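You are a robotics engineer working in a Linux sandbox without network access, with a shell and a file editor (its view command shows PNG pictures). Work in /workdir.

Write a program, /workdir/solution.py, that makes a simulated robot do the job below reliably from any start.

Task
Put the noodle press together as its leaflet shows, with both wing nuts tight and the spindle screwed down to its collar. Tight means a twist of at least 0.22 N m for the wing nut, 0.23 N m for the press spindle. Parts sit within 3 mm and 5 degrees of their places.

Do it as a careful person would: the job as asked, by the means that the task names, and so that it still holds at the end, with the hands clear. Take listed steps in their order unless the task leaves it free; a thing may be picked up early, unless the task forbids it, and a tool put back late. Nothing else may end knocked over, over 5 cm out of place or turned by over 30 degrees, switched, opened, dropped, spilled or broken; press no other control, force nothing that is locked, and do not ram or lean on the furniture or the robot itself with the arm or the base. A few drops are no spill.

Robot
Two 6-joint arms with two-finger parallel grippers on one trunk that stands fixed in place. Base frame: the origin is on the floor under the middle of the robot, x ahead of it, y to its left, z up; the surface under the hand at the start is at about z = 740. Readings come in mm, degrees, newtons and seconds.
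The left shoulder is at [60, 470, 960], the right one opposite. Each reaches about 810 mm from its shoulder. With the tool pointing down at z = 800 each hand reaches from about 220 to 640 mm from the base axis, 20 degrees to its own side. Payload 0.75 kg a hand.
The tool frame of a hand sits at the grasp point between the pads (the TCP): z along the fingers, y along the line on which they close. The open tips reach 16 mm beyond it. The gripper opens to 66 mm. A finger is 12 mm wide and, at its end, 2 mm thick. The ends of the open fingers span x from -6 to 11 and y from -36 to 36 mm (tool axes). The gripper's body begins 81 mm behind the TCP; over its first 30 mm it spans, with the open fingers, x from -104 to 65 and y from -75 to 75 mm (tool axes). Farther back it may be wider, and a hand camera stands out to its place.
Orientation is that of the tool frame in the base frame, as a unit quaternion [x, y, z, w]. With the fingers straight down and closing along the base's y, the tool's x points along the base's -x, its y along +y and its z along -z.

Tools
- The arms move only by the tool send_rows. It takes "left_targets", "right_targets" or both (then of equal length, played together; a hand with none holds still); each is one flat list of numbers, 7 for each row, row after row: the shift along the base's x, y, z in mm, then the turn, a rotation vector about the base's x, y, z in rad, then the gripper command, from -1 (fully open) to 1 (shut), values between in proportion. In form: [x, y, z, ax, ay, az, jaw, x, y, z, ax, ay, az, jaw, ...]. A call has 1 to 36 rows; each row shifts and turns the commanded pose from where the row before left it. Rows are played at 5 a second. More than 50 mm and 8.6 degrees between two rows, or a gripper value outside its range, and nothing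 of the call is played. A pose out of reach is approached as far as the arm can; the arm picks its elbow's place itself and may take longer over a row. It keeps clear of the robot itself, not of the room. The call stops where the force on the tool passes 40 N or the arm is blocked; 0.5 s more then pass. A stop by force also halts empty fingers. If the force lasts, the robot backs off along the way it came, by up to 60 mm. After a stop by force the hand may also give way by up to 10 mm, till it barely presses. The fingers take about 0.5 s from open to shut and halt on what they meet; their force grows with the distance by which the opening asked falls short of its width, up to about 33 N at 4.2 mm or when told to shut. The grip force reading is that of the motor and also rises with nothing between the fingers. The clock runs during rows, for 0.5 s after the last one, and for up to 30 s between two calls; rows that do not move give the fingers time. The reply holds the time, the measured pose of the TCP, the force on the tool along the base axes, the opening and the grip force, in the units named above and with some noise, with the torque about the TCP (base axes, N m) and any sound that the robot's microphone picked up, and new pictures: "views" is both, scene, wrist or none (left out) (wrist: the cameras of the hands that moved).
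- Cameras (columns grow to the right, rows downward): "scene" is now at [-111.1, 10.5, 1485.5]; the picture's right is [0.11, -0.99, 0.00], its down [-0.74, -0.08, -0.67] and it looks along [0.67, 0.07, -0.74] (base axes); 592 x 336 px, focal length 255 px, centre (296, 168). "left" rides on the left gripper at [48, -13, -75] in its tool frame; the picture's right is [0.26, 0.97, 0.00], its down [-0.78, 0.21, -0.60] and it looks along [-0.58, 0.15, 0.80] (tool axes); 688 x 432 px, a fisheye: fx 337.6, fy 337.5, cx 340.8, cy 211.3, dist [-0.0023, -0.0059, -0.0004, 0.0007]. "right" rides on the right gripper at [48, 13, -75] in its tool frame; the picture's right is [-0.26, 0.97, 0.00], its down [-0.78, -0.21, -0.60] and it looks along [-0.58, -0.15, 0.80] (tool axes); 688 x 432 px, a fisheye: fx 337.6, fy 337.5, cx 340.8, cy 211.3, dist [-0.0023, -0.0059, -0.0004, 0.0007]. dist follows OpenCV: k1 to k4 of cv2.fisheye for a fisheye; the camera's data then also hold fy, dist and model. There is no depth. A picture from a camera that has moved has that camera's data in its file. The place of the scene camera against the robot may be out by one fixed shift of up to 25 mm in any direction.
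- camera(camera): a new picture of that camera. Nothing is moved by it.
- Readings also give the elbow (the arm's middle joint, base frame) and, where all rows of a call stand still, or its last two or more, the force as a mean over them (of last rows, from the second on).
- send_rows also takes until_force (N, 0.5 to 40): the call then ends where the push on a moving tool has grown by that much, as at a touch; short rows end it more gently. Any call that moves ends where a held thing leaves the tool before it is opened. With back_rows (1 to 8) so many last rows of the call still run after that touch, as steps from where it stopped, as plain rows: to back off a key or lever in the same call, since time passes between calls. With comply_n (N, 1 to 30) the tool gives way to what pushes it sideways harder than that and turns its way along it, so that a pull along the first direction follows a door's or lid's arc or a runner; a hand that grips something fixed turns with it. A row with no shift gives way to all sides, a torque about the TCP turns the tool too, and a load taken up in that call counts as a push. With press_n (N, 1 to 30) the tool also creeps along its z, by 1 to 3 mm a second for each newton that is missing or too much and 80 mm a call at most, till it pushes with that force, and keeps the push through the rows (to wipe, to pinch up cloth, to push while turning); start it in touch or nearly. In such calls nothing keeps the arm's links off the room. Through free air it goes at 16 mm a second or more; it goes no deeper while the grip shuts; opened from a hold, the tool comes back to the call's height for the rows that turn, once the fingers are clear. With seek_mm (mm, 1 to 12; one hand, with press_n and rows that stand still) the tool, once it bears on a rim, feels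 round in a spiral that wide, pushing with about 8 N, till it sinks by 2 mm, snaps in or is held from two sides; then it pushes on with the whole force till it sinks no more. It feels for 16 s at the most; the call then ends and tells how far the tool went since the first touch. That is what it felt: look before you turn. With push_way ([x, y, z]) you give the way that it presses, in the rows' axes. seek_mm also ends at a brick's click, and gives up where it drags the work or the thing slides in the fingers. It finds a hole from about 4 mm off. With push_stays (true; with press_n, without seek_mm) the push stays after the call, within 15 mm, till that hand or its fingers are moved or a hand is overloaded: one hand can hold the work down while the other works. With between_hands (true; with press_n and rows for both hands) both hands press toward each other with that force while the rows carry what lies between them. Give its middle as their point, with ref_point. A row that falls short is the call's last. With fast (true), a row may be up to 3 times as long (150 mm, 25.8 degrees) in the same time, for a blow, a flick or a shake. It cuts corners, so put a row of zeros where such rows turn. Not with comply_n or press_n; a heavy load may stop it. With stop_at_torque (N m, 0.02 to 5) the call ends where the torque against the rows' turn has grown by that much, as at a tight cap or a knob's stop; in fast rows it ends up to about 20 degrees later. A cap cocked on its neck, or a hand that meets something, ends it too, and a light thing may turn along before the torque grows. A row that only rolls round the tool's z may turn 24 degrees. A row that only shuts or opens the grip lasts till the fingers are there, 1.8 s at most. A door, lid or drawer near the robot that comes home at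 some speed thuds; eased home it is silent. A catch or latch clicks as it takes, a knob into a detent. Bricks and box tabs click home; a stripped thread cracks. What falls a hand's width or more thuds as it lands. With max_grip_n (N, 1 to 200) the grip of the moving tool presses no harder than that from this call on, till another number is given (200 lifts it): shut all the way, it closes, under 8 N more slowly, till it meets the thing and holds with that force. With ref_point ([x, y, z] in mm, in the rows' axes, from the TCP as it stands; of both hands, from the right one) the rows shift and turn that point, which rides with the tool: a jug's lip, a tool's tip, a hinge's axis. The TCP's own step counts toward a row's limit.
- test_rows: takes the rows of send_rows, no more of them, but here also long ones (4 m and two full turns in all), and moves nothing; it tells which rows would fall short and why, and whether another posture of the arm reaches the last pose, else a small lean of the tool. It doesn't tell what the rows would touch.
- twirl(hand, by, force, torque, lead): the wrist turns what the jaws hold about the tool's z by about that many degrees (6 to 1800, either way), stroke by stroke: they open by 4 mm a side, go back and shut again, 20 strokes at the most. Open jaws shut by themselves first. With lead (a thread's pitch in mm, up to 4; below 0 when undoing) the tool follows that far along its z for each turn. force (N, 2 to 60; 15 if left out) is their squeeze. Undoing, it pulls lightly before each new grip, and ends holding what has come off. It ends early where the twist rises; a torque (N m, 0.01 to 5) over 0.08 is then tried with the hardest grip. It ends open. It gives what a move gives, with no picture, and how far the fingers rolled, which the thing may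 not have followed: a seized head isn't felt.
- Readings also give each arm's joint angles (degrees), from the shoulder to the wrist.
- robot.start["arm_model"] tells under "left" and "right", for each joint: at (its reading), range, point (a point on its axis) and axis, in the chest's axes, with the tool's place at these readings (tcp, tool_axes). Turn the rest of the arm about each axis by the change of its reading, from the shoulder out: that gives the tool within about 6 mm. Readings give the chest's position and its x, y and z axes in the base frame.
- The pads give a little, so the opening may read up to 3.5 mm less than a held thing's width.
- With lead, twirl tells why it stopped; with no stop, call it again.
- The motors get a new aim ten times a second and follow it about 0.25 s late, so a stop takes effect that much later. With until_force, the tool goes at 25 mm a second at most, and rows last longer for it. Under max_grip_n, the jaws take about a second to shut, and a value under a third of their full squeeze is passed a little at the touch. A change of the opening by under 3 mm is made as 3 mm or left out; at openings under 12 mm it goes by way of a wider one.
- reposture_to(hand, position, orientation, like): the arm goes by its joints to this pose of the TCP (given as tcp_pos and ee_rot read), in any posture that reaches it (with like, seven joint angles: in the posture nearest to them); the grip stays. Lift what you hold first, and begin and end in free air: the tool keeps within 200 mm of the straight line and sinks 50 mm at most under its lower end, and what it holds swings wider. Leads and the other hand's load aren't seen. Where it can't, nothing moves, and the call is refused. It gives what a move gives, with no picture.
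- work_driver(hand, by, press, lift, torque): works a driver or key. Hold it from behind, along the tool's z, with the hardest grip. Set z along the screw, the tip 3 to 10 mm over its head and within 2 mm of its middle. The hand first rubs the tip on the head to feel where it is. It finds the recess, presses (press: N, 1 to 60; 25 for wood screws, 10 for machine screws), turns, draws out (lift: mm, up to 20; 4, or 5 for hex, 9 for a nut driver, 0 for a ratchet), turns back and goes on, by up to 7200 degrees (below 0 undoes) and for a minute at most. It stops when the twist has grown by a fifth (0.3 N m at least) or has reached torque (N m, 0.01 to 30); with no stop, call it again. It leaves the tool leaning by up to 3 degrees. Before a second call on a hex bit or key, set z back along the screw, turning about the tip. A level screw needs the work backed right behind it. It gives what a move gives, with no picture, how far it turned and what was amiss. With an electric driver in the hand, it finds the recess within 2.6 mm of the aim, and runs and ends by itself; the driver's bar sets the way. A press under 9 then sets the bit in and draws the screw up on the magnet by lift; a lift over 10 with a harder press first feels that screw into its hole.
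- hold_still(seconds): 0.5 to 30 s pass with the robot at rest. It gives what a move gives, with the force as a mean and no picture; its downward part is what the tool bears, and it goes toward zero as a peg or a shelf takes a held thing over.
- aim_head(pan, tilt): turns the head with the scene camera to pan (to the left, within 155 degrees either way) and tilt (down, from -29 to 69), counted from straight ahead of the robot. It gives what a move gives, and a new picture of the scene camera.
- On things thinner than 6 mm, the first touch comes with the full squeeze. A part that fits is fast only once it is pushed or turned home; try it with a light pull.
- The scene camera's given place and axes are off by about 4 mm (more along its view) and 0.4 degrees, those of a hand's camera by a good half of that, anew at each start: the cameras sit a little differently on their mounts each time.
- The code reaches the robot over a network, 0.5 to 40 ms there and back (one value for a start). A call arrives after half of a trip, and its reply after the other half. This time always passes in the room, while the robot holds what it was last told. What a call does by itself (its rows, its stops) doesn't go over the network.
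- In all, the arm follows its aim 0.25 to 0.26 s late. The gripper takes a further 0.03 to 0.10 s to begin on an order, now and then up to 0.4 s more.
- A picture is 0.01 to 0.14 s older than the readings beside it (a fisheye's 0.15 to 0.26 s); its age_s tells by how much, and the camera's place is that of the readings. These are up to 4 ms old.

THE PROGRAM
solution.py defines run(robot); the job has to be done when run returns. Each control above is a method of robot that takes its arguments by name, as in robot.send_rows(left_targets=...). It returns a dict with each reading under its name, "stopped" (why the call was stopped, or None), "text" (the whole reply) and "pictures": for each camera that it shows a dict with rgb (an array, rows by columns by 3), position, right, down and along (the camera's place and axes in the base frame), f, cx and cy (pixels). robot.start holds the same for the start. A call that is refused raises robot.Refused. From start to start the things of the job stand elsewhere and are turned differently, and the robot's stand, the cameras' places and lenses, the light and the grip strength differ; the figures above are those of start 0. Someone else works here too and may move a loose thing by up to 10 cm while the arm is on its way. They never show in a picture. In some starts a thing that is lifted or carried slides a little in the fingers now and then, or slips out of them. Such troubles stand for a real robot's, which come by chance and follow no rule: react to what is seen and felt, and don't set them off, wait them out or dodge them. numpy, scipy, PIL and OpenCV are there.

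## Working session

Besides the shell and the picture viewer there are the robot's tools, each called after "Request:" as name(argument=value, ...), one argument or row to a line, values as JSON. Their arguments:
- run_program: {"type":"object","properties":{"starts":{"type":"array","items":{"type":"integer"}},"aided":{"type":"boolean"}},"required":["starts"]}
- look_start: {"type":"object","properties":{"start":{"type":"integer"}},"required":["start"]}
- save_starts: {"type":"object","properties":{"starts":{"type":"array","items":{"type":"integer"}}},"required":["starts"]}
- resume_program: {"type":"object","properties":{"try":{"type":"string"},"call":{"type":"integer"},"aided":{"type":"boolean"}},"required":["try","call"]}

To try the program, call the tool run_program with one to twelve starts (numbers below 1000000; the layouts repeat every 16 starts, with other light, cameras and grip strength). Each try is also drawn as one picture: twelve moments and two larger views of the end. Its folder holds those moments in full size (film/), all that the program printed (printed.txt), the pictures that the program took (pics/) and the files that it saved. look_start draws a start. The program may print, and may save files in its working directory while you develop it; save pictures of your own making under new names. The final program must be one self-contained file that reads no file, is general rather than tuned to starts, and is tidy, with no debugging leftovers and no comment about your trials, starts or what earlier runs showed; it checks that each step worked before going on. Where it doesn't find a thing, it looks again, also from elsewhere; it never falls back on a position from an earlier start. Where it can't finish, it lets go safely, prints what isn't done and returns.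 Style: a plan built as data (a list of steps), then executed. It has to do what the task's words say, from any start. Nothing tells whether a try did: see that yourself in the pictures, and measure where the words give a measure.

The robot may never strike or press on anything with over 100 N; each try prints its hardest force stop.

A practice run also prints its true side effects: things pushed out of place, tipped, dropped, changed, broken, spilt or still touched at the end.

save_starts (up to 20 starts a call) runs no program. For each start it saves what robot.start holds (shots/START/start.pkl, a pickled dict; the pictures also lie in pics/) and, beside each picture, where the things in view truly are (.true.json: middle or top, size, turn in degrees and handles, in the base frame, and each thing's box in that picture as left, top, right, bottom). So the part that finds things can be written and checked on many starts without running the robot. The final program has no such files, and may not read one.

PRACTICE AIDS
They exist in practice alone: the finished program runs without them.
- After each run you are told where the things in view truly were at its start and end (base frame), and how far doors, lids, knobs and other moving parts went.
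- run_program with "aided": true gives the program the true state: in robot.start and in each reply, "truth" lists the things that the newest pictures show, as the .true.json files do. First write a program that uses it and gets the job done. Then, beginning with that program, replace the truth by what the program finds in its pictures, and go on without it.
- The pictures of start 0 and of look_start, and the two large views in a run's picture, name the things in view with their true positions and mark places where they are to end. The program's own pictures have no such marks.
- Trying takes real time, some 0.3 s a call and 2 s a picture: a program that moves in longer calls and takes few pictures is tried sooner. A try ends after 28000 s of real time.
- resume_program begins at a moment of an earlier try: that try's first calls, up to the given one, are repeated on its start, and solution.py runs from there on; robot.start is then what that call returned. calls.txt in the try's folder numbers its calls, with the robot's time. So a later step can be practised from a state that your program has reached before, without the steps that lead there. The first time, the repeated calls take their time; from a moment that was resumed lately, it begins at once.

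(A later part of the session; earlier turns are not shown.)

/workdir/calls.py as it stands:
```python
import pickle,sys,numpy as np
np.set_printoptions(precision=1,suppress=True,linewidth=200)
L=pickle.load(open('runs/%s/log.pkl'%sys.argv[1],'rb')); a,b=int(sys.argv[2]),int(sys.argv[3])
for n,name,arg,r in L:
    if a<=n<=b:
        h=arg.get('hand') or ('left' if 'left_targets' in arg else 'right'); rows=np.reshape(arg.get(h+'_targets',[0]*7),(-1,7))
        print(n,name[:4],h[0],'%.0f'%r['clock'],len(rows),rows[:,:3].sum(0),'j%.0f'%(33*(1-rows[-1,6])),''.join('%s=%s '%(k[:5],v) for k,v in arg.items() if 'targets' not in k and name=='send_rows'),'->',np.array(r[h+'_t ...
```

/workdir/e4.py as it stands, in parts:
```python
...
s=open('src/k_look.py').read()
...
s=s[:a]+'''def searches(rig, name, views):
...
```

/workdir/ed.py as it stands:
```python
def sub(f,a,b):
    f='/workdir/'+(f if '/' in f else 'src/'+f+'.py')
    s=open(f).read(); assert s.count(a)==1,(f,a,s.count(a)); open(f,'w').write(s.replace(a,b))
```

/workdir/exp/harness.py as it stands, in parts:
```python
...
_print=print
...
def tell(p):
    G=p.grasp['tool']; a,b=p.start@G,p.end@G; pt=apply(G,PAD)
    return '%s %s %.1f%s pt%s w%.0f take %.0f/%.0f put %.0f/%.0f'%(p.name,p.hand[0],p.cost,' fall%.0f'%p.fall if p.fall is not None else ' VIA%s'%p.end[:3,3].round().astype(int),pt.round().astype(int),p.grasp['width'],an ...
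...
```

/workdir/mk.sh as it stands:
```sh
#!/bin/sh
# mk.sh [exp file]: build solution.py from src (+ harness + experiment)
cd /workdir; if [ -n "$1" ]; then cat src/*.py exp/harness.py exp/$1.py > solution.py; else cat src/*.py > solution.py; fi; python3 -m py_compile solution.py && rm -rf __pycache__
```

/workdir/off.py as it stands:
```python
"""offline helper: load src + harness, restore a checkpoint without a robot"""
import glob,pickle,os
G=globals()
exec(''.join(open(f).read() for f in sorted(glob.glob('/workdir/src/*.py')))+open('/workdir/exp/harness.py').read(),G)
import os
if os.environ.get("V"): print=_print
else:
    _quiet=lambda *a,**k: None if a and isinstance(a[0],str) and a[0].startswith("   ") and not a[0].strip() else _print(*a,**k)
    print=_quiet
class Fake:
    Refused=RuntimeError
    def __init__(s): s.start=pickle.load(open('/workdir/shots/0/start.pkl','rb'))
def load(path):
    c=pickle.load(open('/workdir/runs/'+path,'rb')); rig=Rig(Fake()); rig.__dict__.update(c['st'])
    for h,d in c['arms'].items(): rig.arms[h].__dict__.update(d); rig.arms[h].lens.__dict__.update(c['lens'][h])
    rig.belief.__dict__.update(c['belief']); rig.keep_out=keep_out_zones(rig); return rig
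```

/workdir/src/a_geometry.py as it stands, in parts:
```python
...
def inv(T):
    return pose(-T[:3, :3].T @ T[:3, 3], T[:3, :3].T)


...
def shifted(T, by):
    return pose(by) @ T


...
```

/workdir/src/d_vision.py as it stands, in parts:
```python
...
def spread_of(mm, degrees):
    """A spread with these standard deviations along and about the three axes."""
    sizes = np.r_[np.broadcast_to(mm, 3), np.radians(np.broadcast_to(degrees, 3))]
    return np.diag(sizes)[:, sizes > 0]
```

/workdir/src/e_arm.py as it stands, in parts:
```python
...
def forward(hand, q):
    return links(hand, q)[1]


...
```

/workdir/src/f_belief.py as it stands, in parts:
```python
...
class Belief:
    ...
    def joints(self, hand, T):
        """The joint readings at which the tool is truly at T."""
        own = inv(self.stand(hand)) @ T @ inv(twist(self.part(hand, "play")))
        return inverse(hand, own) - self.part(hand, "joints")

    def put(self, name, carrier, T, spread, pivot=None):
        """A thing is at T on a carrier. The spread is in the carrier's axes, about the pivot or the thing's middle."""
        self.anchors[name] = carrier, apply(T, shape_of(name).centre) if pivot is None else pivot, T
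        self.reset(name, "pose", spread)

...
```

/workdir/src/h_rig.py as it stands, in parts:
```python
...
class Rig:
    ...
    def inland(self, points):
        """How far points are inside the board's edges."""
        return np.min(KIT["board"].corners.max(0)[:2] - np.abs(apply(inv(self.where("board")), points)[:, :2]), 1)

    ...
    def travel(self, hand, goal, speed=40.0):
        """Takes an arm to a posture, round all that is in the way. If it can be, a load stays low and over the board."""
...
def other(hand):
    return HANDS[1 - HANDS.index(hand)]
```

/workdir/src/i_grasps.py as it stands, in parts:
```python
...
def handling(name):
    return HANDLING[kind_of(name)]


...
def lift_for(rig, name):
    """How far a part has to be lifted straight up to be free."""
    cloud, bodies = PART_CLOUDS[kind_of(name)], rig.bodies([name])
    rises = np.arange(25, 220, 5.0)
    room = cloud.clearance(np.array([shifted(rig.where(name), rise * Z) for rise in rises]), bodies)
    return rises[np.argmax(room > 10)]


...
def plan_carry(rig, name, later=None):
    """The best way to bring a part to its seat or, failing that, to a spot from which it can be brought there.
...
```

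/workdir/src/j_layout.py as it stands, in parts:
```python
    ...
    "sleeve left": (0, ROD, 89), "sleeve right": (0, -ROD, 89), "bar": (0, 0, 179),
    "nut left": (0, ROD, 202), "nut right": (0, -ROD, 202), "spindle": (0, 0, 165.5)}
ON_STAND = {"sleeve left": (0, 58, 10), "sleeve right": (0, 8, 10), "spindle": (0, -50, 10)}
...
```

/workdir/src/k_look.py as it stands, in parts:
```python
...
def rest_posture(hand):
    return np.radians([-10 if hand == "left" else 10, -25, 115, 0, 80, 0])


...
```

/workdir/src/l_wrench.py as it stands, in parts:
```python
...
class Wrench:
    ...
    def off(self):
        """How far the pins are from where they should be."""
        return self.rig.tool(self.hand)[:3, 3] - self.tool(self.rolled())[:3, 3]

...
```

```bash
cd /workdir && cat > t35.py <<'E'
from off import *
import off
_fw=off.find_way; res=[]
def fw(a,b,f):
    t=time.time(); w=_fw(a,b,f); res.append('%s(%.0fs)'%(len(w) if w else '-',time.time()-t)); return w
off.find_way=fw
for cp,name in (('053_start111/cp_03','cradle'),('053_start111/cp_04','die'),('053_start115/cp_04','die'),('053_start113/cp_05','barrel'),('053_start112/cp_06','piston'),('053_start111/cp_11','nut left'),('053_start111/cp_12','nut right'),('053_start115/cp_11','nut left'),('053_start113/cp_11','nut left'),('053_start112/cp_12','nut right'),('053_start119/cp_11','nut left')):
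    rig=load(cp+'.pkl'); off.print=lambda *a,**k:None; p=plan_carry(rig,name); h=p.hand; arm=rig.arms[h]
    arm.q=arm.aim=rig.belief.joints(h,shifted(p.start@p.grasp['tool'],(lift_for(rig,name)+5)*Z)); o=rig.arms[other(h)]; o.q=o.aim=rest_posture(other(h))
    arm.held,arm.width=name,p.grasp['width']; rig.belief.put(name,h,inv(p.grasp['tool']),spread_of(1,1))
    goal=rig.belief.joints(h,shifted(p.end@p.grasp['tool'],(40 if p.fall is None else handling(name).entry+18)*Z))
    def play(hand,path,**k):
        P=forward(hand,np.array(path))[:,:3,3]; res.append(str(rig.inland(P)[::max(1,len(P)//8)].round().astype(int))+' zmax %.0f rows %d'%(P[:,2].max(),len(P))); return True
    rig.play=play; res.clear(); rig.travel(h,goal,30.)
    off._print(cp[9:],tell(p)[:40],*res)
E
python3 t35.py
```

```text
111/cp_03 cradle l 1.0 fall0 pt[28  0 12] w7 take  4(0s) [ 81 108 121 125 133 139 144 149 149] zmax 1014 rows 59
111/cp_04 die l 0.5 fall0 pt[ 0  0 19] w58 take 0/ -(3s) -(3s) 4(0s) [  6  27  48  66  80  96 129 160 169] zmax 981 rows 42
115/cp_04 die r 0.6 fall0 pt[ 0  0 19] w58 take 5/ 4(0s) [ 16  24  32  39  46  77 112 148 162] zmax 897 rows 35
113/cp_05 barrel l 0.4 fall0 pt[ 0  0 63] w49 take 5(1s) [-22  24  73 122 126  89  87  88 154] zmax 958 rows 83
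112/cp_06 piston l 0.3 fall42 pt[ 0  0 52] w41 tak 4(0s) [-17  26  73 102 105 116 134  95 118] zmax 1013 rows 63
111/cp_11 nut left l 1.8 fall0 pt[ 0 -6 16] w39 ta 4(1s) [ 53  77  88  95 100 105 110 122 153] zmax 1014 rows 73
111/cp_12 nut right l 7.9 VIA[256  57 761] pt[ 4 1 4(0s) [-6 -4  1 13 29 46 55 45] zmax 838 rows 16
115/cp_11 nut left l 8.5 VIA[320 148 761] pt[ 1 11 3(0s) [-15  -7   1   6  23  40  55  67] zmax 835 rows 16
113/cp_11 nut left l 1.8 fall0 pt[ 0 -6 16] w39 ta 5(1s) [ 58  71  56  54  68 110 164 144 162] zmax 1008 rows 74
112/cp_12 nut right r 6.5 VIA[ 347 -109  761] pt[2 -(3s) -(3s) 4(0s) [ 18  21  57 111 169 109  58  57  55  52] zmax 966 rows 37
119/cp_11 nut left r 7.7 VIA[358 -62 761] pt[0 7 7 -(4s) 6(4s) [  5  60  44  52 116  81  65  66  48] zmax 827 rows 77
```

```bash
cd /workdir && python3 - <<'E'
from ed import sub
sub('h_rig','(low, 35), (high','(low, min(*self.inland(places) - 15, 35)), (high')
E
./mk.sh full
```

```text
(no output)
```

Request:
run_program(
  starts=[127,130,131,133,139,142],
  aided=true,
)

```text
start 127: the program ran to its end; ended at 2264 s after 887 calls; force stops 0; side effects: none; picture: runs/056_start127/film.png
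truly, at the start (base frame, mm): cradle plate middle [292.0, 339.0, 759.0], turned -99.0 degrees; noodle die middle [241.0, 171.0, 764.0], turned -30.0 degrees; press barrel middle [491.0, 299.0, 789.0], turned -90.0 degrees; piston middle [472.0, 369.0, 781.0], turned -135.0 degrees; spacer sleeve middle [477.0, -157.0, 807.0], turned -90.0 degrees; spacer sleeve middle [477.0, -207.0, 807.0], turned -90.0 degrees; cross bar middle [382.0, 290.0, 760.0], turned -90.0 degrees; wing nut middle [224.0, -36.0, 749.0], turned 63.0 degrees; wing nut middle [282.0, 85.0, 761.0], turned 101.0 degrees; press spindle middle [477.0, -265.0, 803.0], turned 0.0 degrees; press base middle [407.0, 40.0, 857.0], turned -90.0 degrees; noodle press board middle [407.0, 40.0, 746.0], turned -90.0 degrees; drying stand middle [477.0, -215.0, 775.0], turned -90.0 degrees; noodle press leaflet middle [730.0, 10.0, 873.0], turned -101.0 degrees; staff t-shirt middle [574.0, 572.0, 784.0], its own corners (two of the hem, then the upper outer ends) [[480.0, 564.0, 744.0], [585.0, 591.0, 742.0], [494.0, 443.0, 752.0], [504.0, 632.0, 741.0]], the middle of its top edge [685.0, 540.0, 745.0], 12% lying open
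truly, at the end (base frame, mm): cradle plate middle [407.0, 40.0, 834.0], turned 90.0 degrees; noodle die middle [407.0, 40.0, 845.0], turned -164.0 degrees; press barrel middle [406.0, 40.0, 881.0], turned 62.0 degrees; piston middle [407.0, 40.0, 872.0], turned 46.0 degrees; spacer sleeve middle [408.0, 110.0, 886.0], turned -74.0 degrees; spacer sleeve middle [407.0, -29.0, 886.0], turned 92.0 degrees; cross bar middle [406.0, 41.0, 939.0], turned 90.0 degrees; wing nut middle [407.0, -30.0, 958.0], turned 113.0 degrees; wing nut middle [407.0, 110.0, 958.0], turned 14.0 degrees; press spindle middle [406.0, 41.0, 950.0], turned 89.0 degrees; drying stand middle [477.0, -215.0, 775.0], turned -90.0 degrees; staff t-shirt middle [574.0, 572.0, 784.0], its own corners (two of the hem, then the upper outer ends) [[480.0, 564.0, 744.0], [585.0, 591.0, 742.0], [494.0, 443.0, 752.0], [504.0, 632.0, 741.0]], the middle of its top edge [685.0, 540.0, 745.0], 12% lying open
sim s by step 0:19 1:55 2:0 3:152 4:92 5:106 6:99 7:22 8:128 9:139 10:126 11:385 12:472 13:465 pla[0,0] t0 die[0,0] t0 bar[-1,0] t0 pis[0,0] t0
real 3242 s, cpu 183, calls 887, 303 MB

start 130: the program ran to its end; ended at 2349 s after 932 calls; force stops 0; side effects: none; picture: runs/056_start130/film.png
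truly, at the start (base frame, mm): cradle plate middle [342.0, 290.0, 759.0], turned -90.0 degrees; noodle die middle [578.0, 184.0, 764.0], turned 144.0 degrees; press barrel middle [572.0, 295.0, 789.0], turned -90.0 degrees; piston middle [512.0, 365.0, 781.0], turned -90.0 degrees; spacer sleeve middle [527.0, -157.0, 807.0], turned -90.0 degrees; spacer sleeve middle [527.0, -207.0, 807.0], turned -90.0 degrees; cross bar middle [432.0, 290.0, 760.0], turned -90.0 degrees; wing nut middle [589.0, -24.0, 760.0], turned -71.0 degrees; wing nut middle [292.0, -44.0, 760.0], turned 84.0 degrees; press spindle middle [527.0, -265.0, 803.0], turned 0.0 degrees; press base middle [457.0, 40.0, 857.0], turned -90.0 degrees; noodle press board middle [457.0, 40.0, 746.0], turned -90.0 degrees; drying stand middle [527.0, -215.0, 775.0], turned -90.0 degrees
truly, at the end (base frame, mm): cradle plate middle [456.0, 40.0, 834.0], turned 90.0 degrees; noodle die middle [455.0, 40.0, 845.0], turned 128.0 degrees; press barrel middle [456.0, 40.0, 881.0], turned -74.0 degrees; piston middle [457.0, 40.0, 872.0], turned -46.0 degrees; spacer sleeve middle [456.0, 110.0, 886.0], turned -54.0 degrees; spacer sleeve middle [456.0, -30.0, 886.0], turned 2.0 degrees; cross bar middle [456.0, 40.0, 939.0], turned -90.0 degrees; wing nut middle [457.0, 110.0, 958.0], turned 134.0 degrees; wing nut middle [456.0, -30.0, 958.0], turned 167.0 degrees; press spindle middle [456.0, 40.0, 950.0], turned 93.0 degrees; drying stand middle [524.0, -219.0, 775.0], turned -89.0 degrees; staff t-shirt middle [624.0, 573.0, 784.0], its own corners (two of the hem, then the upper outer ends) [[530.0, 564.0, 744.0], [634.0, 592.0, 742.0], [543.0, 443.0, 752.0], [554.0, 632.0, 741.0]], the middle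 of its top edge [735.0, 540.0, 745.0], 12% lying open
 [3 #32 the cradle is not where it was]
sim s by step 0:17 1:54 2:0 3:180 4:107 5:143 6:107 7:26 8:134 9:117 10:157 11:439 12:411 13:451 pla[-1,0] t0 die[-2,0] t0 bar[-1,0] t0 pis[0,0] t0
real 3497 s, cpu 172, calls 932, 329 MB

start 131: the program ran to its end; ended at 2403 s after 905 calls; force stops 0; side effects: none; picture: runs/056_start131/film.png
truly, at the start (base frame, mm): cradle plate middle [276.0, 287.0, 759.0], turned -110.0 degrees; noodle die middle [256.0, -68.0, 764.0], turned 1.0 degrees; press barrel middle [443.0, 227.0, 789.0], turned -15.0 degrees; piston middle [438.0, 337.0, 781.0], turned 103.0 degrees; spacer sleeve middle [477.0, -207.0, 807.0], turned -90.0 degrees; spacer sleeve middle [477.0, -257.0, 807.0], turned -90.0 degrees; cross bar middle [375.0, 318.0, 760.0], turned 86.0 degrees; wing nut middle [221.0, 31.0, 748.0], turned -109.0 degrees; wing nut middle [394.0, -243.0, 761.0], turned -118.0 degrees; press spindle middle [477.0, -315.0, 803.0], turned 0.0 degrees; press base middle [407.0, -10.0, 857.0], turned -90.0 degrees; noodle press board middle [407.0, -10.0, 746.0], turned -90.0 degrees; drying stand middle [477.0, -265.0, 775.0], turned -90.0 degrees; noodle press leaflet middle [722.0, -21.0, 873.0], turned -91.0 degrees
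truly, at the end (base frame, mm): cradle plate middle [408.0, -11.0, 834.0], turned 90.0 degrees; noodle die middle [407.0, -10.0, 845.0], turned -88.0 degrees; press barrel middle [406.0, -10.0, 881.0], turned 168.0 degrees; piston middle [405.0, -10.0, 872.0], turned 134.0 degrees; spacer sleeve middle [408.0, 60.0, 886.0], turned -11.0 degrees; spacer sleeve middle [406.0, -79.0, 886.0], turned 45.0 degrees; cross bar middle [406.0, -9.0, 939.0], turned -91.0 degrees; wing nut middle [407.0, 60.0, 958.0], turned -24.0 degrees; wing nut middle [407.0, -80.0, 958.0], turned 98.0 degrees; press spindle middle [406.0, -9.0, 950.0], turned 30.0 degrees; drying stand middle [475.0, -266.0, 775.0], turned -90.0 degrees; staff t-shirt middle [574.0, 522.0, 784.0], its own corners (two of the hem, then the upper outer ends) [[480.0, 514.0, 744.0], [585.0, 541.0, 742.0], [494.0, 393.0, 752.0], [504.0, 582.0, 741.0]], the middle of its top edge [685.0, 490.0, 745.0], 12% lying open
 [11 #333 the nut left is not where it was]
sim s by step 0:20 1:56 2:0 3:153 4:88 5:126 6:132 7:22 8:126 9:128 10:114 11:549 12:401 13:476 pla[1,-1] t0 die[0,0] t0 bar[-1,0] t0 pis[-2,0] t0
real 3338 s, cpu 181, calls 905, 304 MB

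start 133: the program ran to its end; ended at 2607 s after 992 calls; force stops 0; side effects: none; picture: runs/056_start133/film.png
truly, at the start (base frame, mm): cradle plate middle [292.0, 140.0, 759.0], turned -90.0 degrees; noodle die middle [467.0, 70.0, 764.0], turned -90.0 degrees; press barrel middle [526.0, 224.0, 789.0], turned 179.0 degrees; piston middle [430.0, 303.0, 769.0], turned -20.0 degrees; spacer sleeve middle [477.0, -307.0, 807.0], turned -90.0 degrees; spacer sleeve middle [477.0, -357.0, 807.0], turned -90.0 degrees; cross bar middle [362.0, 159.0, 760.0], turned -95.0 degrees; wing nut middle [228.0, -178.0, 750.0], turned 0.0 degrees; wing nut middle [374.0, -344.0, 761.0], turned -167.0 degrees; press spindle middle [477.0, -415.0, 803.0], turned 0.0 degrees; press base middle [407.0, -110.0, 857.0], turned -90.0 degrees; noodle press board middle [407.0, -110.0, 746.0], turned -90.0 degrees; drying stand middle [477.0, -365.0, 775.0], turned -90.0 degrees; noodle press leaflet middle [721.0, -92.0, 873.0], turned -89.0 degrees
truly, at the end (base frame, mm): cradle plate middle [407.0, -111.0, 834.0], turned -90.0 degrees; noodle die middle [406.0, -111.0, 845.0], turned -54.0 degrees; press barrel middle [406.0, -111.0, 881.0], turned 104.0 degrees; piston middle [406.0, -112.0, 872.0], turned 153.0 degrees; spacer sleeve middle [407.0, -40.0, 886.0], turned 67.0 degrees; spacer sleeve middle [407.0, -180.0, 886.0], turned -76.0 degrees; cross bar middle [407.0, -109.0, 939.0], turned -90.0 degrees; wing nut middle [407.0, -40.0, 958.0], turned -46.0 degrees; wing nut middle [407.0, -180.0, 958.0], turned 137.0 degrees; press spindle middle [407.0, -109.0, 950.0], turned -60.0 degrees; drying stand middle [477.0, -366.0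, 775.0], turned -90.0 degrees; staff t-shirt middle [574.0, 422.0, 784.0], its own corners (two of the hem, then the upper outer ends) [[480.0, 414.0, 744.0], [584.0, 441.0, 742.0], [493.0, 293.0, 752.0], [504.0, 482.0, 741.0]], the middle of its top edge [685.0, 390.0, 745.0], 12% lying open; folded staff t-shirt middle [407.0, 681.0, 769.0], turned -89.0 degrees; folded staff t-shirt middle [402.0, 675.0, 750.0], turned -91.0 degrees; press base middle [407.0, -110.0, 857.0], turned -90.0 degrees
 [10 #309 the bar doesn't come free]
 [10 #336 the bar doesn't come free]
 [10 #360 the bar doesn't come free]
 [10 #391 the bar doesn't come free]
sim s by step 0:20 1:56 2:0 3:147 4:125 5:124 6:120 7:19 8:137 9:116 10:389 11:464 12:400 13:480 pla[0,-1] t0 die[-1,-1] t0 bar[-1,-1] t0 pis[-1,-2] t0
real 3587 s, cpu 194, calls 992, 306 MB

start 139: the program ran to its end; ended at 2416 s after 915 calls; force stops 0; side effects: none; picture: runs/056_start139/film.png
truly, at the start (base frame, mm): cradle plate middle [323.0, 373.0, 759.0], turned 95.0 degrees; noodle die middle [304.0, 92.0, 764.0], turned -161.0 degrees; press barrel middle [568.0, 408.0, 789.0], turned -42.0 degrees; piston middle [397.0, 515.0, 760.0], turned -176.0 degrees; spacer sleeve middle [527.0, -107.0, 807.0], turned -90.0 degrees; spacer sleeve middle [527.0, -157.0, 807.0], turned -90.0 degrees; cross bar middle [432.0, 340.0, 760.0], turned -90.0 degrees; wing nut middle [427.0, -45.0, 761.0], turned 176.0 degrees; wing nut middle [281.0, -47.0, 750.0], turned 60.0 degrees; press spindle middle [527.0, -215.0, 803.0], turned 0.0 degrees; press base middle [457.0, 90.0, 857.0], turned -90.0 degrees; noodle press board middle [457.0, 90.0, 746.0], turned -90.0 degrees; drying stand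 middle [527.0, -165.0, 775.0], turned -90.0 degrees; staff t-shirt middle [624.0, 622.0, 784.0], its own corners (two of the hem, then the upper outer ends) [[530.0, 614.0, 744.0], [635.0, 641.0, 742.0], [544.0, 493.0, 752.0], [554.0, 682.0, 741.0]], the middle of its top edge [735.0, 590.0, 745.0], 12% lying open; noodle press leaflet middle [757.0, 39.0, 873.0], turned -86.0 degrees
truly, at the end (base frame, mm): cradle plate middle [457.0, 90.0, 834.0], turned -90.0 degrees; noodle die middle [456.0, 91.0, 845.0], turned -9.0 degrees; press barrel middle [456.0, 91.0, 881.0], turned 109.0 degrees; piston middle [456.0, 90.0, 872.0], turned -19.0 degrees; spacer sleeve middle [456.0, 160.0, 886.0], turned -176.0 degrees; spacer sleeve middle [456.0, 20.0, 886.0], turned 30.0 degrees; cross bar middle [457.0, 91.0, 939.0], turned 90.0 degrees; wing nut middle [456.0, 20.0, 958.0], turned 83.0 degrees; wing nut middle [457.0, 160.0, 958.0], turned -15.0 degrees; press spindle middle [457.0, 91.0, 950.0], turned 29.0 degrees; drying stand middle [525.0, -166.0, 775.0], turned -90.0 degrees
sim s by step 0:18 1:119 2:0 3:136 4:120 5:113 6:112 7:22 8:115 9:127 10:154 11:464 12:422 13:490 pla[0,0] t0 die[-1,1] t0 bar[-1,1] t0 pis[-1,0] t0
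real 3386 s, cpu 192, calls 915, 369 MB

start 142: the program ran to its end; ended at 2419 s after 913 calls; force stops 0; side effects: none; picture: runs/056_start142/film.png
truly, at the start (base frame, mm): cradle plate middle [385.0, 322.0, 759.0], turned -85.0 degrees; noodle die middle [326.0, 77.0, 760.0], turned -17.0 degrees; press barrel middle [531.0, 398.0, 777.0], turned -179.0 degrees; piston middle [622.0, 334.0, 781.0], turned 162.0 degrees; spacer sleeve middle [577.0, -207.0, 807.0], turned -90.0 degrees; spacer sleeve middle [577.0, -257.0, 807.0], turned -90.0 degrees; cross bar middle [554.0, 266.0, 760.0], turned 81.0 degrees; wing nut middle [460.0, -389.0, 750.0], turned 97.0 degrees; wing nut middle [399.0, -45.0, 761.0], turned -86.0 degrees; press spindle middle [577.0, -315.0, 803.0], turned 0.0 degrees; press base middle [507.0, -10.0, 857.0], turned -90.0 degrees; noodle press board middle [507.0, -10.0, 746.0], turned -90.0 degrees; drying stand middle [577.0, -265.0, 775.0], turned -90.0 degrees
truly, at the end (base frame, mm): cradle plate middle [507.0, -11.0, 834.0], turned 90.0 degrees; noodle die middle [506.0, -11.0, 845.0], turned 137.0 degrees; press barrel middle [507.0, -10.0, 881.0], turned -133.0 degrees; piston middle [506.0, -10.0, 872.0], turned 118.0 degrees; spacer sleeve middle [507.0, 61.0, 886.0], turned -75.0 degrees; spacer sleeve middle [506.0, -79.0, 886.0], turned 38.0 degrees; cross bar middle [507.0, -9.0, 939.0], turned 90.0 degrees; wing nut middle [507.0, -80.0, 958.0], turned 156.0 degrees; wing nut middle [507.0, 60.0, 958.0], turned 73.0 degrees; press spindle middle [507.0, -9.0, 950.0], turned 44.0 degrees; drying stand middle [577.0, -267.0, 775.0], turned -90.0 degrees
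sim s by step 0:21 1:56 2:0 3:202 4:104 5:147 6:131 7:22 8:117 9:132 10:93 11:394 12:496 13:499 pla[0,-1] t0 die[-1,-1] t0 bar[0,0] t0 pis[-1,0] t0
real 3545 s, cpu 165, calls 913, 303 MB
```

```bash
cd /workdir; ls; ls runs | tail -12; python3 calls.py 056_start133 296 312 | cut -c1-260
```

```text
calls.py
cl.py
close.pkl
crop.py
d1.txt
d2.txt
dev.py
devv.py
dshots.py
e1.py
e2.py
e3.py
e4.py
e5.py
ed.py
exp
fuzz.py
jl.py
lay.py
lg.py
mk.sh
mon.sh
mont.py
off.py
old
ov.py
pics
runs
s1.pkl
s2.pkl
sag.py
shots
slide.py
solution.py
src
start0
t1.py
t10.py
t11.py
t12.py
t13.py
t14.py
t15.py
t16.py
t17.py
t18.py
t19.py
t2.py
t20.py
t21.py
t22.py
t23.py
t24.py
t25.py
t26.py
t27.py
t28.py
t29.py
t3.py
t30.py
t31.py
t32.py
t33.py
t34.py
t35.py
t4.py
t5.py
t6.py
t7.py
t8.py
t9.py
tbase.py
tclose.py
tdet.py
tplan.py
tune.py
why.py
wr.py
wr2.py
wr3.py
055_start111
055_start114
055_start117
055_start123
055_start126
055_start131
056_start127
056_start130
056_start131
056_start133
056_start139
056_start142
296 send l 885 1 [0. 0. 0.] j66 views=wrist  -> [508.2 120.  927.4] F [-8  4  0] w 65.5 
297 send r 891 26 [  49.9  586.5 -218. ] j50  -> [364.  157.  828.3] F [-6 -9  2] w 49.8 
298 send r 892 1 [0.  0.  0.1] j50 views=wrist  -> [364.  157.  828.3] F [-6 -9  3] w 49.8 
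299 send r 894 5 [  7.7  -7.2 -34.2] j50  -> [367.8 154.  799.7] F [1 1 2] w 49.8 
300 send r 894 1 [0. 0. 0.] j50 views=wrist  -> [367.8 154.  799.7] F [0 0 2] w 49.8 
301 send r 897 10 [ 0.6  3.8 -0.1] j50  -> [368.  157.4 795.3] F [-5 -8  2] w 49.8 
302 send r 900 10 [-1.2 -2.1 -1. ] j50  -> [366.9 155.8 795.8] F [0 0 2] w 49.8 
303 send r 902 8 [  0.3  -0.2 -15.8] j50  -> [366.6 154.9 778.4] F [-3 -4  2] w 49.8 
304 send r 904 7 [ 0.2  0.  -4.3] j50  -> [366.9 155.1 776.9] F [-8 -9  4] w 49.8 
305 send r 905 3 [-3.1  2.   8.4] j0 max_g=200  -> [367.6 154.6 776.5] F [3 4 1] w 31.7 
306 send r 907 6 [ 0.1 -0.6 38.5] j0  -> [360.7 145.2 779.2] F [  7  10 -12] w 31.7 
307 send r 908 3 [-0.4 -0.8 -9. ] j45  -> [363.5 149.2 790.8] F [ 0  0 -3] w 44.8 
308 send r 909 2 [0. 0. 0.] j45 max_g=200  -> [363.5 149.2 790.8] F [ 1  1 -2] w 44.8 
309 send r 911 8 [ 1.3  2.6 66.2] j45  -> [367.4 154.2 855.1] F [ 1  2 -4] w 44.8 
310 send r 916 22 [ 108.8 -420.6  424.5] j45  -> [ 485.2 -256.9 1305.2] F [6 2 3] w 44.8 
311 send r 921 21 [-163.2 -166.4 -252.4] j45  -> [ 315.8 -426.3 1062.5] F [5 1 2] w 44.8 
312 send l 928 32 [-196.3  308.8  126.2] j66  -> [ 317.8  427.5 1061.6] F [ 4 -1  3] w 65.5 
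```

```bash
cd /workdir; cat src/k_move.py
```

```text
# ---------------------------------------------------- taking and setting down
def resting_spread(mm, degrees):
    """How far off a part that rests on the bench may be."""
    return spread_of((mm, mm, 0.4), (0.4, 0.4, degrees))


def headroom(name, part, tool):
    """How far a tool has to rise for its fingertips to be over the part."""
    return apply(part, shape_of(name).corners)[:, 2].max() - apply(tool, PAD)[2] + 15


def rise_by(rig, hand, height):
    rig.arms[hand].relax()
    return rig.glide(hand, shifted(rig.tool(hand), height * Z), 10.0)


def push_down(rig, hand, depth):
    """Sends a hand further down in steps. If it meets something, it is left bearing lightly on that, so that the fingers can slide."""
    start, height, free = rig.belief.tool(hand, rig.arms[hand].aim), rig.tool(hand)[2, 3], rig.reply[hand + "_contact_force"][2]
    for down in np.linspace(0, depth, 1 + int(np.ceil(depth / 5)))[1:]:
        rig.glide(hand, shifted(start, -down * Z), 3.0, still=3, touching=True)
        push = rig.reply[hand + "_contact_force"][2] - free
        if push > 6:
            break
    if push > 3.5:
        down -= np.clip(down + rig.tool(hand)[2, 3] - height, 0, down) * (1 - 2.5 / push)
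        path = rig.belief.joints(hand, np.array([shifted(start, (rise - down) * Z) for rise in (3, 3, 1.5, 0)]))
        rig.play(hand, path, still=3, touching=True)


def descend(rig, hand, goal):
    """Lowers a hand to a pose. If friction leaves it short, it is sent further, for as long as it follows."""
    rig.glide(hand, goal, 6.0, still=3, touching=True)
    before, short = np.inf, rig.tool(hand)[2, 3] - goal[2, 3]
    while 2.5 < short < before - 1:
        push_down(rig, hand, min(short, 5))
        before, short = short, rig.tool(hand)[2, 3] - goal[2, 3]


def shut_on(rig, plan):
    """Shuts the fingers. True if they hold the part as planned.

    A nut is held lightly, and a little harder only if its wings or its hub lie square between the pads: else it would shoot out.
    """
    arm, width, fits = rig.arms[plan.hand], plan.grasp["width"], plan.grasp["fits"]
    if kind_of(plan.name) != "nut":
        rig.fingers(plan.hand, 0, pushing=not fits)
    else:
        rig.fingers(plan.hand, 0, pushing=fits, force=6)
        if fits and arm.width < width - 0.5:
            return False
        if fits or arm.width < 17:
            rig.fingers(plan.hand, 0, pushing=fits, force=12)
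    return abs(arm.width - width) < 5 if fits else arm.width > 1.5


def take(rig, plan):
    """Grips a part as planned."""
    name, hand, arm, sink = plan.name, plan.hand, rig.arms[plan.hand], handling(plan.name).sink
    held = inv(rig.where(name)) @ plan.start @ plan.grasp["tool"]

    def target(rise):
        return shifted(rig.where(name) @ held, rise * Z)

    def refind():  # a long part that has been pushed along its length still shows many of its edges
        return rig.see(rig.look(hand, "board"), name, share=0.48 if handling(name).span else 0.27)

    above = headroom(name, rig.where(name), target(0))
    arm.opening = plan.grasp["opening"]
    go(rig, hand, target(above + 30), [target(0)])
    rig.belief.loosen(name, "pose", resting_spread(3, 4))
    seen, lead = refind(), np.zeros(3)
    for _ in range(3):
        rig.glide(hand, target(above + 2))
        if not (refind() or seen):
            raise Lost("the %s is not where it was" % name)
        rig.settle(hand, target(above - 3), 1.5, 4)
        descend(rig, hand, shifted(target(1 + sink / 3), lead))
        off = difference(rig.tool(hand), target(1 + sink / 3))[:3]
        if np.linalg.norm((off * [1, 1, 0.5]) @ target(0)[:3, :3] * [1, 0.6, 1]) < 2.5:
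            break
        seen, lead = False, lead - np.clip(off, -4, 4) * [0.6, 0.6, 0]
        rig.belief.loosen(name, "pose", resting_spread(2, 3))
    if sink:
        push_down(rig, hand, 1 + 4 * sink / 3)
    if not shut_on(rig, plan):
        rig.misses.append((hand, target(0)))
        rig.fingers(hand, plan.grasp["opening"])
        rise_by(rig, hand, above + 20)
        raise Lost("the fingers missed the " + name)
    grip = inv(rig.tool(hand)) @ rig.where(name) @ held @ inv(plan.grasp["tool"])
    off = untwist(pose(-PAD) @ grip @ plan.grasp["tool"] @ pose(PAD)) * [1, 0, 1, 0, 1, 0]
    arm.held, arm.held_width = name, arm.width
    rig.belief.put(name, hand, pose(PAD) @ twist(off) @ pose(-PAD) @ inv(plan.grasp["tool"]),
                   spread_of((1.5, 0.4, 1.5), (4, 4, 4) if kind_of(name) == "nut" else (2, 4, 2)), PAD)


def pick_up(rig, plan):
    name, hand, lift = plan.name, plan.hand, lift_for(rig, plan.name)
    take(rig, plan)
    height = rig.tool(hand)[2, 3]
    rise_by(rig, hand, lift + 5)
    if rig.tool(hand)[2, 3] < height + lift / 3:
        let_go(rig, plan, None, rig.where(name), resting_spread(4, 8))
        raise Setback("the %s doesn't come free" % name)


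def check_grip(rig, hand, *names):
    """Looks at the part in a hand, which may have slid in the fingers. True if it was seen."""
    name = rig.arms[hand].held
    before = rig.belief.part(name, "pose").copy()
    rig.belief.loosen(name, "pose", spread_of((1, 0.1, 1), (0.5, 2, 0.5)))
    view = rig.look(hand, name, *names)
    if not view.found[name]:
        rig.belief.loosen(name, "pose", spread_of((6, 1, 6), (4, 14, 4)))
        rig.see(view, name)
    slid = rig.belief.part(name, "pose") - before
    rig.belief.loosen(name, "pose", 0.6 * slid[:, None])  # from so near, one view may mislead
    return view.found[name]


def grasp_of(rig, hand):
    """The grasp that a hand really has, as an array of one."""
    tool, width = inv(rig.grip(hand)), rig.arms[hand].width
    return np.array([(tool, tool, 0, width, min(width + 14, FULL_OPENING), True)], GRASP)


def let_go(rig, plan, carrier, T, spread):
    """Opens the fingers and lifts them off the part, which is then believed to be at T on the carrier."""
    hand, arm = plan.hand, rig.arms[plan.hand]
    above = headroom(plan.name, rig.where(plan.name), rig.tool(hand))
    arm.held = None
    rig.belief.put(plan.name, carrier, T, spread)
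    rig.fingers(hand, arm.width + 13)
    rise_by(rig, hand, max(above, plan.retreat) + 10)


def set_down(rig, plan):
    """Puts the held part down at its stop-over."""
    name, hand = plan.name, plan.hand
    tool = plan.end @ plan.grasp["tool"]
    go(rig, hand, shifted(tool, 40 * Z), [tool], 30.0)
    check_grip(rig, hand, "board")
    level = plan.end @ inv(rig.grip(hand))
    if np.isfinite(strain(rig.belief.joints(hand, level))) and angle_between(level[:3, 2], tool[:3, 2]) < 15:
        tool = level
    tips = [(PAD[0], side * rig.arms[hand].width / 2, 16) for side in (1, -1)]
    tool = shifted(tool, (BOARD_TOP - apply(tool, np.vstack([apply(rig.grip(hand), shape_of(name).corners), tips]))[:, 2].min()) * Z)
    rig.glide(hand, shifted(tool, 10 * Z), 10.0, touching=True)
    rig.glide(hand, shifted(tool, -3 * Z), 3.0, touching=True)
    let_go(rig, plan, None, plan.end, resting_spread(4, 8))


def put_away(rig, hand):
    """Puts down what a hand holds, wherever that is easiest: so that it rests steadily, or else as it hangs."""
    name, grasp, plans = rig.arms[hand].held, grasp_of(rig, hand), []
    lowest = max(apply(rig.grip(hand), shape_of(name).corners)[:, 2].max(), 17)
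    for rests, steady in stop_overs(rig, name):
        alike = (rests[:, None] @ handling(name).likes).reshape(-1, 4, 4)
        hanging = pose(np.r_[apply(rests[0], shape_of(name).centre)[:2], BOARD_TOP + lowest], STRAIGHT_DOWN) @ spins(12) @ rig.grip(hand)
        for ends, extra in ((alike, 0 if steady else 3), (hanging, 4)):
            costs = ease(rig, hand, pose(6 * Z) @ ends, grasp, (40, 0), rig.keep_out + rig.bodies([name]))[-1, :, 0]
            plans.append(Carry(costs.min() + extra, name, hand, None, grasp[0], ends[costs.argmin()]))
    plans = [plan for plan in plans if np.isfinite(plan.cost)]
    if not plans:
        raise Setback("there is no place to put the %s down" % name)
    set_down(rig, min(plans, key=lambda plan: plan.cost))


# -------------------------------------------------------------------- fitting
LEDGE = 192.0  # where the rods widen, under their threads
SUPPORTS = {"die": "cradle", "barrel": "die", "piston": "barrel", "spindle": "bar"}
THREADED = ("nut", "spindle")


def off_axis(rig):
    """The barrel's shift from the axis of the press."""
    return (rig.middle("barrel") - seat_of(rig, "barrel")[:3, 3]) * [1, 1, 0]


class Fitting:
    """Brings a held part to its seat, while the other hand looks on."""

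    def __init__(self, rig, plan):
        self.rig, self.plan, self.name, self.hand = rig, plan, plan.name, plan.hand
        self.how = handling(plan.name)
        self.support = SUPPORTS.get(kind_of(plan.name), "base")
        self.seen = [self.name] + [self.support] * (self.support != "base")
        self.end = inv(rig.where("base")) @ plan.end
        self.onlooker = other(plan.hand)

    def seat(self, x=None):
        """The seat, centred on what bears the part."""
        base = self.rig.where("base", x)
        off = apply(inv(base) @ self.rig.where(self.support, x), shape_of(self.support).centre) * [1, 1, 0]
        return base @ shifted(self.end, off)

    def target(self, rise):
        return shifted(self.seat(), rise * Z) @ inv(self.rig.grip(self.hand))

    def offset(self, x=None):
        return inv(self.seat(x)) @ self.rig.where(self.name, x)

    def rise(self):
        return self.offset()[2, 3]

    def beside(self):
        """How far the part, or an end of it, is off its way in."""
        off = self.offset()
        return np.hypot(*off[:2, 3]) + abs(rotvec(off)[2]) * self.how.span

    def doubt(self):
        """How unsure it is how the part lies over its seat: in mm, and in which direction."""
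        covariance = self.rig.belief.doubt(self.offset)
        sizes, axes = np.linalg.eigh(covariance[:2, :2] + np.diag([covariance[5, 5] * self.how.span ** 2, 0]))
        return np.sqrt(sizes[1]), self.rig.where(self.name)[:3, :2] @ axes[:, 1]

    def hover(self):
        """Holds the part over its seat for both hands to look at. If it has slid far in the fingers, the way in is planned anew."""
        rig, hand, plan = self.rig, self.hand, self.plan
        go(rig, hand, self.target(self.how.entry + 18), [self.target(plan.fall)], 30.0)
        if not check_grip(rig, hand, *self.seen[1:]):
            raise Setback("the %s has slid in the fingers" % self.name)
        self.survey()
        slid, start = untwist(rig.grip(hand) @ plan.grasp["tool"]), self.target(self.how.entry)
        askew = angle_between(rig.reachable(hand, start)[:3, 2], start[:3, 2])
        if np.linalg.norm(slid[:3]) > 9 or np.degrees(np.linalg.norm(slid[3:])) > 12 or askew > 3:
            plan.grasp = grasp_of(rig, hand)[0]
            falls, ends, costs = putting_costs(rig, hand, self.name, plan.grasp[None], rig.keep_out + rig.bodies([self.name]))
            if not np.isfinite(costs.min()):
                raise Setback("the %s can't be fitted as it is held now" % self.name)
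            f, e, _ = np.unravel_index(costs.argmin(), costs.shape)
            plan.fall, self.end = falls[f], inv(rig.where("base")) @ ends[e]
            self.hover()

    def survey(self):
        """Has the other hand look at part and seat, each time across the direction that is least sure."""
        rig = self.rig
        way = rig.belief.joints(self.hand, np.array([self.target(rise) for rise in np.linspace(self.plan.fall, self.how.entry + 35, 5)]))
        avoid = [body for q in way for body in rig.arm_bodies(self.hand, q)]
        point, direction = self.seat()[:3, 3] + (self.how.entry + 6) * Z, self.doubt()[1]
        if kind_of(self.name) == "nut":  # a finger could hide all of it
            point = apply(rig.where(self.name), 5 * Z)
        for _ in range(3):
            posture = vantage(rig, self.onlooker, point, self.how.elevations[0], 130 + self.how.span / 2, direction, self.seen, avoid=avoid)
            view = self.refind(look_from(rig, self.onlooker, posture, *self.seen))
            size, direction = self.doubt() if view.found[self.name] else (np.inf, point - view.pose[:3, 3])
            if size < 0.5:
                break

    def refind(self, view):
        """If the part isn't where it should be in a view, looks whether it shows plainly farther off."""
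        belief = self.rig.belief
        if not view.found[self.name]:
            doubts = belief.P.copy()
            belief.loosen(self.name, "pose", spread_of((4, 3, 4), (3, 10, 3)))
            if not self.rig.see(view, self.name, share=0.5):
                belief.P = doubts
        return view

    def line_up(self):
        for _ in range(3):
            self.rig.settle(self.hand, self.target(self.how.entry + 5), 0.8, 4)
            self.refind(self.rig.look(self.onlooker, *self.seen))
            if self.beside() < 1.1:
                break

    def watch(self):
        """Looks at the part after a push, which may have moved it in the fingers."""
        self.rig.belief.loosen(self.name, "pose", spread_of((0.7, 0.1, 0.7), (0.5, 2, 0.5)))
        self.rig.jolted(0.4)
        self.refind(self.rig.look(self.onlooker, *self.seen))

    def enter(self, feeling):
        """Tries to start the part into its seat, straight or by feeling round for it. True if it went in, at both ends."""
        rig, hand, how = self.rig, self.hand, self.how
        if feeling:
            rig.send(hand, rig.arms[hand].rows([rig.arms[hand].aim] * 2), press_n=2, seek_mm=4, push_way=[0, 0, -1])
        else:
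            rig.glide(hand, self.target(how.entry - how.start), 3.0, touching=True)
        self.watch()
        return self.rise() + how.span * abs(self.offset()[2, 1]) < how.entry - (2 if how.span else 4)

    def lower(self):
        """Slides the part down to where it is let go: in short steps, so that a catch isn't forced but stirred free.

        False if the part has come off its way.
        """
        rig, hand, fall, catches = self.rig, self.hand, self.plan.fall, 0
        ledge = LEDGE - self.end[2, 3] if self.support == "base" else -np.inf
        enough = fall + (6 if fall else 2.5)
        while self.rise() > enough and catches < 8:
            near_ledge = -8 < self.rise() - ledge < 10
            rise = max(self.rise() - (6 if near_ledge else 18), fall - 3, ledge - 4 if self.rise() > ledge + 2 else -np.inf)
            if not rig.glide(hand, self.target(rise), 5.0, touching=True):
                break
            if self.rise() > max(rise + (2.5 if near_ledge or rise < 0 else 6), enough):
                catches += 1
                if self.how.span or catches % 3 == 0:
                    self.watch()
                    if self.beside() > 12:
                        return False
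                    if not self.how.span or angle_between(self.offset()[:3, 2], Z) > 2.5:
                        rig.glide(hand, self.target(self.rise()), 3.0, touching=True)
                rig.stir(hand, 3, min(1 + catches, 4), self.how.span / 700)
        return True

    def centre(self):
        """Swirls the part round the press's axis. That draws all that lies loose under it to the middle of its play."""
        rig = self.rig
        for _ in range(3):
            rig.swirl(self.hand, shifted(rig.where("base") @ self.end, (self.plan.fall + 1) * Z) @ inv(rig.grip(self.hand)))
            rig.belief.put(self.support, "base", pose(SEATS[self.support]), resting_spread(1, 0.3))
            rig.look(self.onlooker, "barrel")
            if np.linalg.norm(off_axis(rig)) < 0.9:
                break

    def run(self):
        rig = self.rig
        for attempt in range(6):
            self.hover()
            self.line_up()
            if self.enter(feeling=attempt % 3 == 2) and self.lower():
                break
            rig.glide(self.hand, self.target(self.how.entry + 18), 8.0)
        else:
            raise Setback("the %s won't go in" % self.name)
        if self.name in ("barrel", "piston"):
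            self.centre()
        rig.jolted()
        let_go(rig, self.plan, "base", inv(rig.where("base")) @ self.seat(), self.how.play)


def accept_if_seated(rig, name, T):
    """True if a part that was seen at T sits in its seat; the belief then has it on the press."""
    how, offset = handling(name), inv(seat_of(rig, name)) @ T
    beside = np.hypot(*offset[:2, 3]) + how.span * abs(offset[0, 1])
    if beside > 6 or not -13 < offset[2, 3] < 4.5 or angle_between(offset[:3, 2], Z) > 6:
        return False
    level = pose(offset[:3, 3] * [0, 0, kind_of(name) in THREADED], rot(Z, yaw_of(offset[:3, 0])))
    rig.belief.put(name, "base", pose(SEATS[name]) @ level, how.play)
    return True


def seen_in_seat(rig, name):
    """Looks along the way into a part's seat. True if it is all the way in. The belief has it where it was seen, or not at all."""
    how, shape, views = handling(name), shape_of(name), []
    point = apply(seat_of(rig, name), shape.centre)
    way_in = Shape().drum(25 + how.span, 0, how.entry + shape.corners[:, 2].max(), BLACK), seat_of(rig, name)
    rises, turned, spread = np.arange(0, how.entry + 10, 20), spins(1), spread_of((1.4, 1.4, 7), (2, 2, 0.5))
    if kind_of(name) in THREADED:
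        turned, spread = spins(12)[:6], spread_of((1, 1, 7), (2, 2, 10))
    if name == "piston":  # part of the way down, the barrel's rim would pass for its top
        point, rises, spread = point + 25 * Z, np.r_[0, 42:80:7], spread_of((0.8, 0.8, 2.5), (2, 2, 0.5))
    for view in islice(views_of(rig, name, point, how.elevations[1], 130 + shape.radius, [way_in]), 2):
        if name in SUPPORTS:
            rig.see(view, SUPPORTS[name])
        views.append(view)
        seat, others = seat_of(rig, name), rig.bodies([name])
        best = max((fit_near(views, shape, shifted(seat @ spin, rise * Z), spread, others) for rise in rises for spin in turned), key=merit)
        if best.share > how.shows and merit(best) > 2 and accept_if_seated(rig, name, best.pose):
            return True
    if best.share > how.shows + 0.06 and merit(best) > 10:
        rig.belief.put(name, None, best.pose, spread_of(1, 1))
    else:
        rig.lose(name)
    return False


def carry(rig, plan):
    pick_up(rig, plan)
    if plan.fall is None:
        set_down(rig, plan)
    else:
        Fitting(rig, plan).run()


def fit(rig, name):
    """Brings a part to its seat, by way of stop-overs if need be, and sees that it sits there."""
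    for _ in range(5):
        over_seat = np.linalg.norm((rig.middle(name) - seat_of(rig, name)[:3, 3])[:2]) < 30 and rig.middle(name)[2] > BOARD_TOP + 70
        if over_seat and seen_in_seat(rig, name):
            return
        locate(rig, name)
        if accept_if_seated(rig, name, rig.where(name)):
            return
        carry(rig, plan_carry(rig, name))
    raise Setback("the %s doesn't sit" % name)


def centre_stack(rig):
    """The die, the barrel and the piston each have play, which adds up: sees that they stand on the axis of the press."""
    how = handling("barrel")
    fit(rig, "barrel")
    for allowed in (1.3, 1.5, 1.7):
        rig.belief.loosen("barrel", "pose", resting_spread(2, 0.3))
        for view in islice(views_of(rig, "barrel", rig.middle("barrel"), 30, 150), 2):
            rig.see(view, "barrel")
        parts, plans = rig.where("barrel") @ spins(how.turns), []
        for hand in HANDS:
            costs = ease(rig, hand, parts, how.grasps, (60, 30, 0), rig.keep_out + rig.bodies(["barrel"]))[-1] + how.grasps["cost"]
            p, k = np.unravel_index(costs.argmin(), costs.shape)
            plans.append(Carry(costs.min(), "barrel", hand, parts[p], how.grasps[k], parts[p], 0))
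        plan = min(plans, key=lambda plan: plan.cost)
        if np.linalg.norm(off_axis(rig)) < allowed or not np.isfinite(plan.cost):
            return
        take(rig, plan)
        middle = shifted(rig.tool(plan.hand), Z - off_axis(rig))
        for _ in range(2):
            rig.swirl(plan.hand, middle)
        let_go(rig, plan, "base", pose(SEATS["barrel"]), how.play)


def fetch_early(rig):
    """Moves those parts to a free spot that the hands couldn't take well once the press has grown."""
    order = list(SEATS)
    for count, name in enumerate(order):
        if count and name not in ON_STAND:
            later = rig.keep_out + rig.bodies(order[:count + 1]) + [(shape_of(part), seat_of(rig, part)) for part in order[:count]]
            if easiest(rig, name, later) > easiest(rig, name, rig.keep_out + rig.bodies([name])) + STOP_OVER + 1:
                locate(rig, name)
                carry(rig, plan_carry(rig, name, later))


def easiest(rig, name, bodies):
    return min(costs.min() for costs in taking_costs(rig, name, bodies)[1].values())
```

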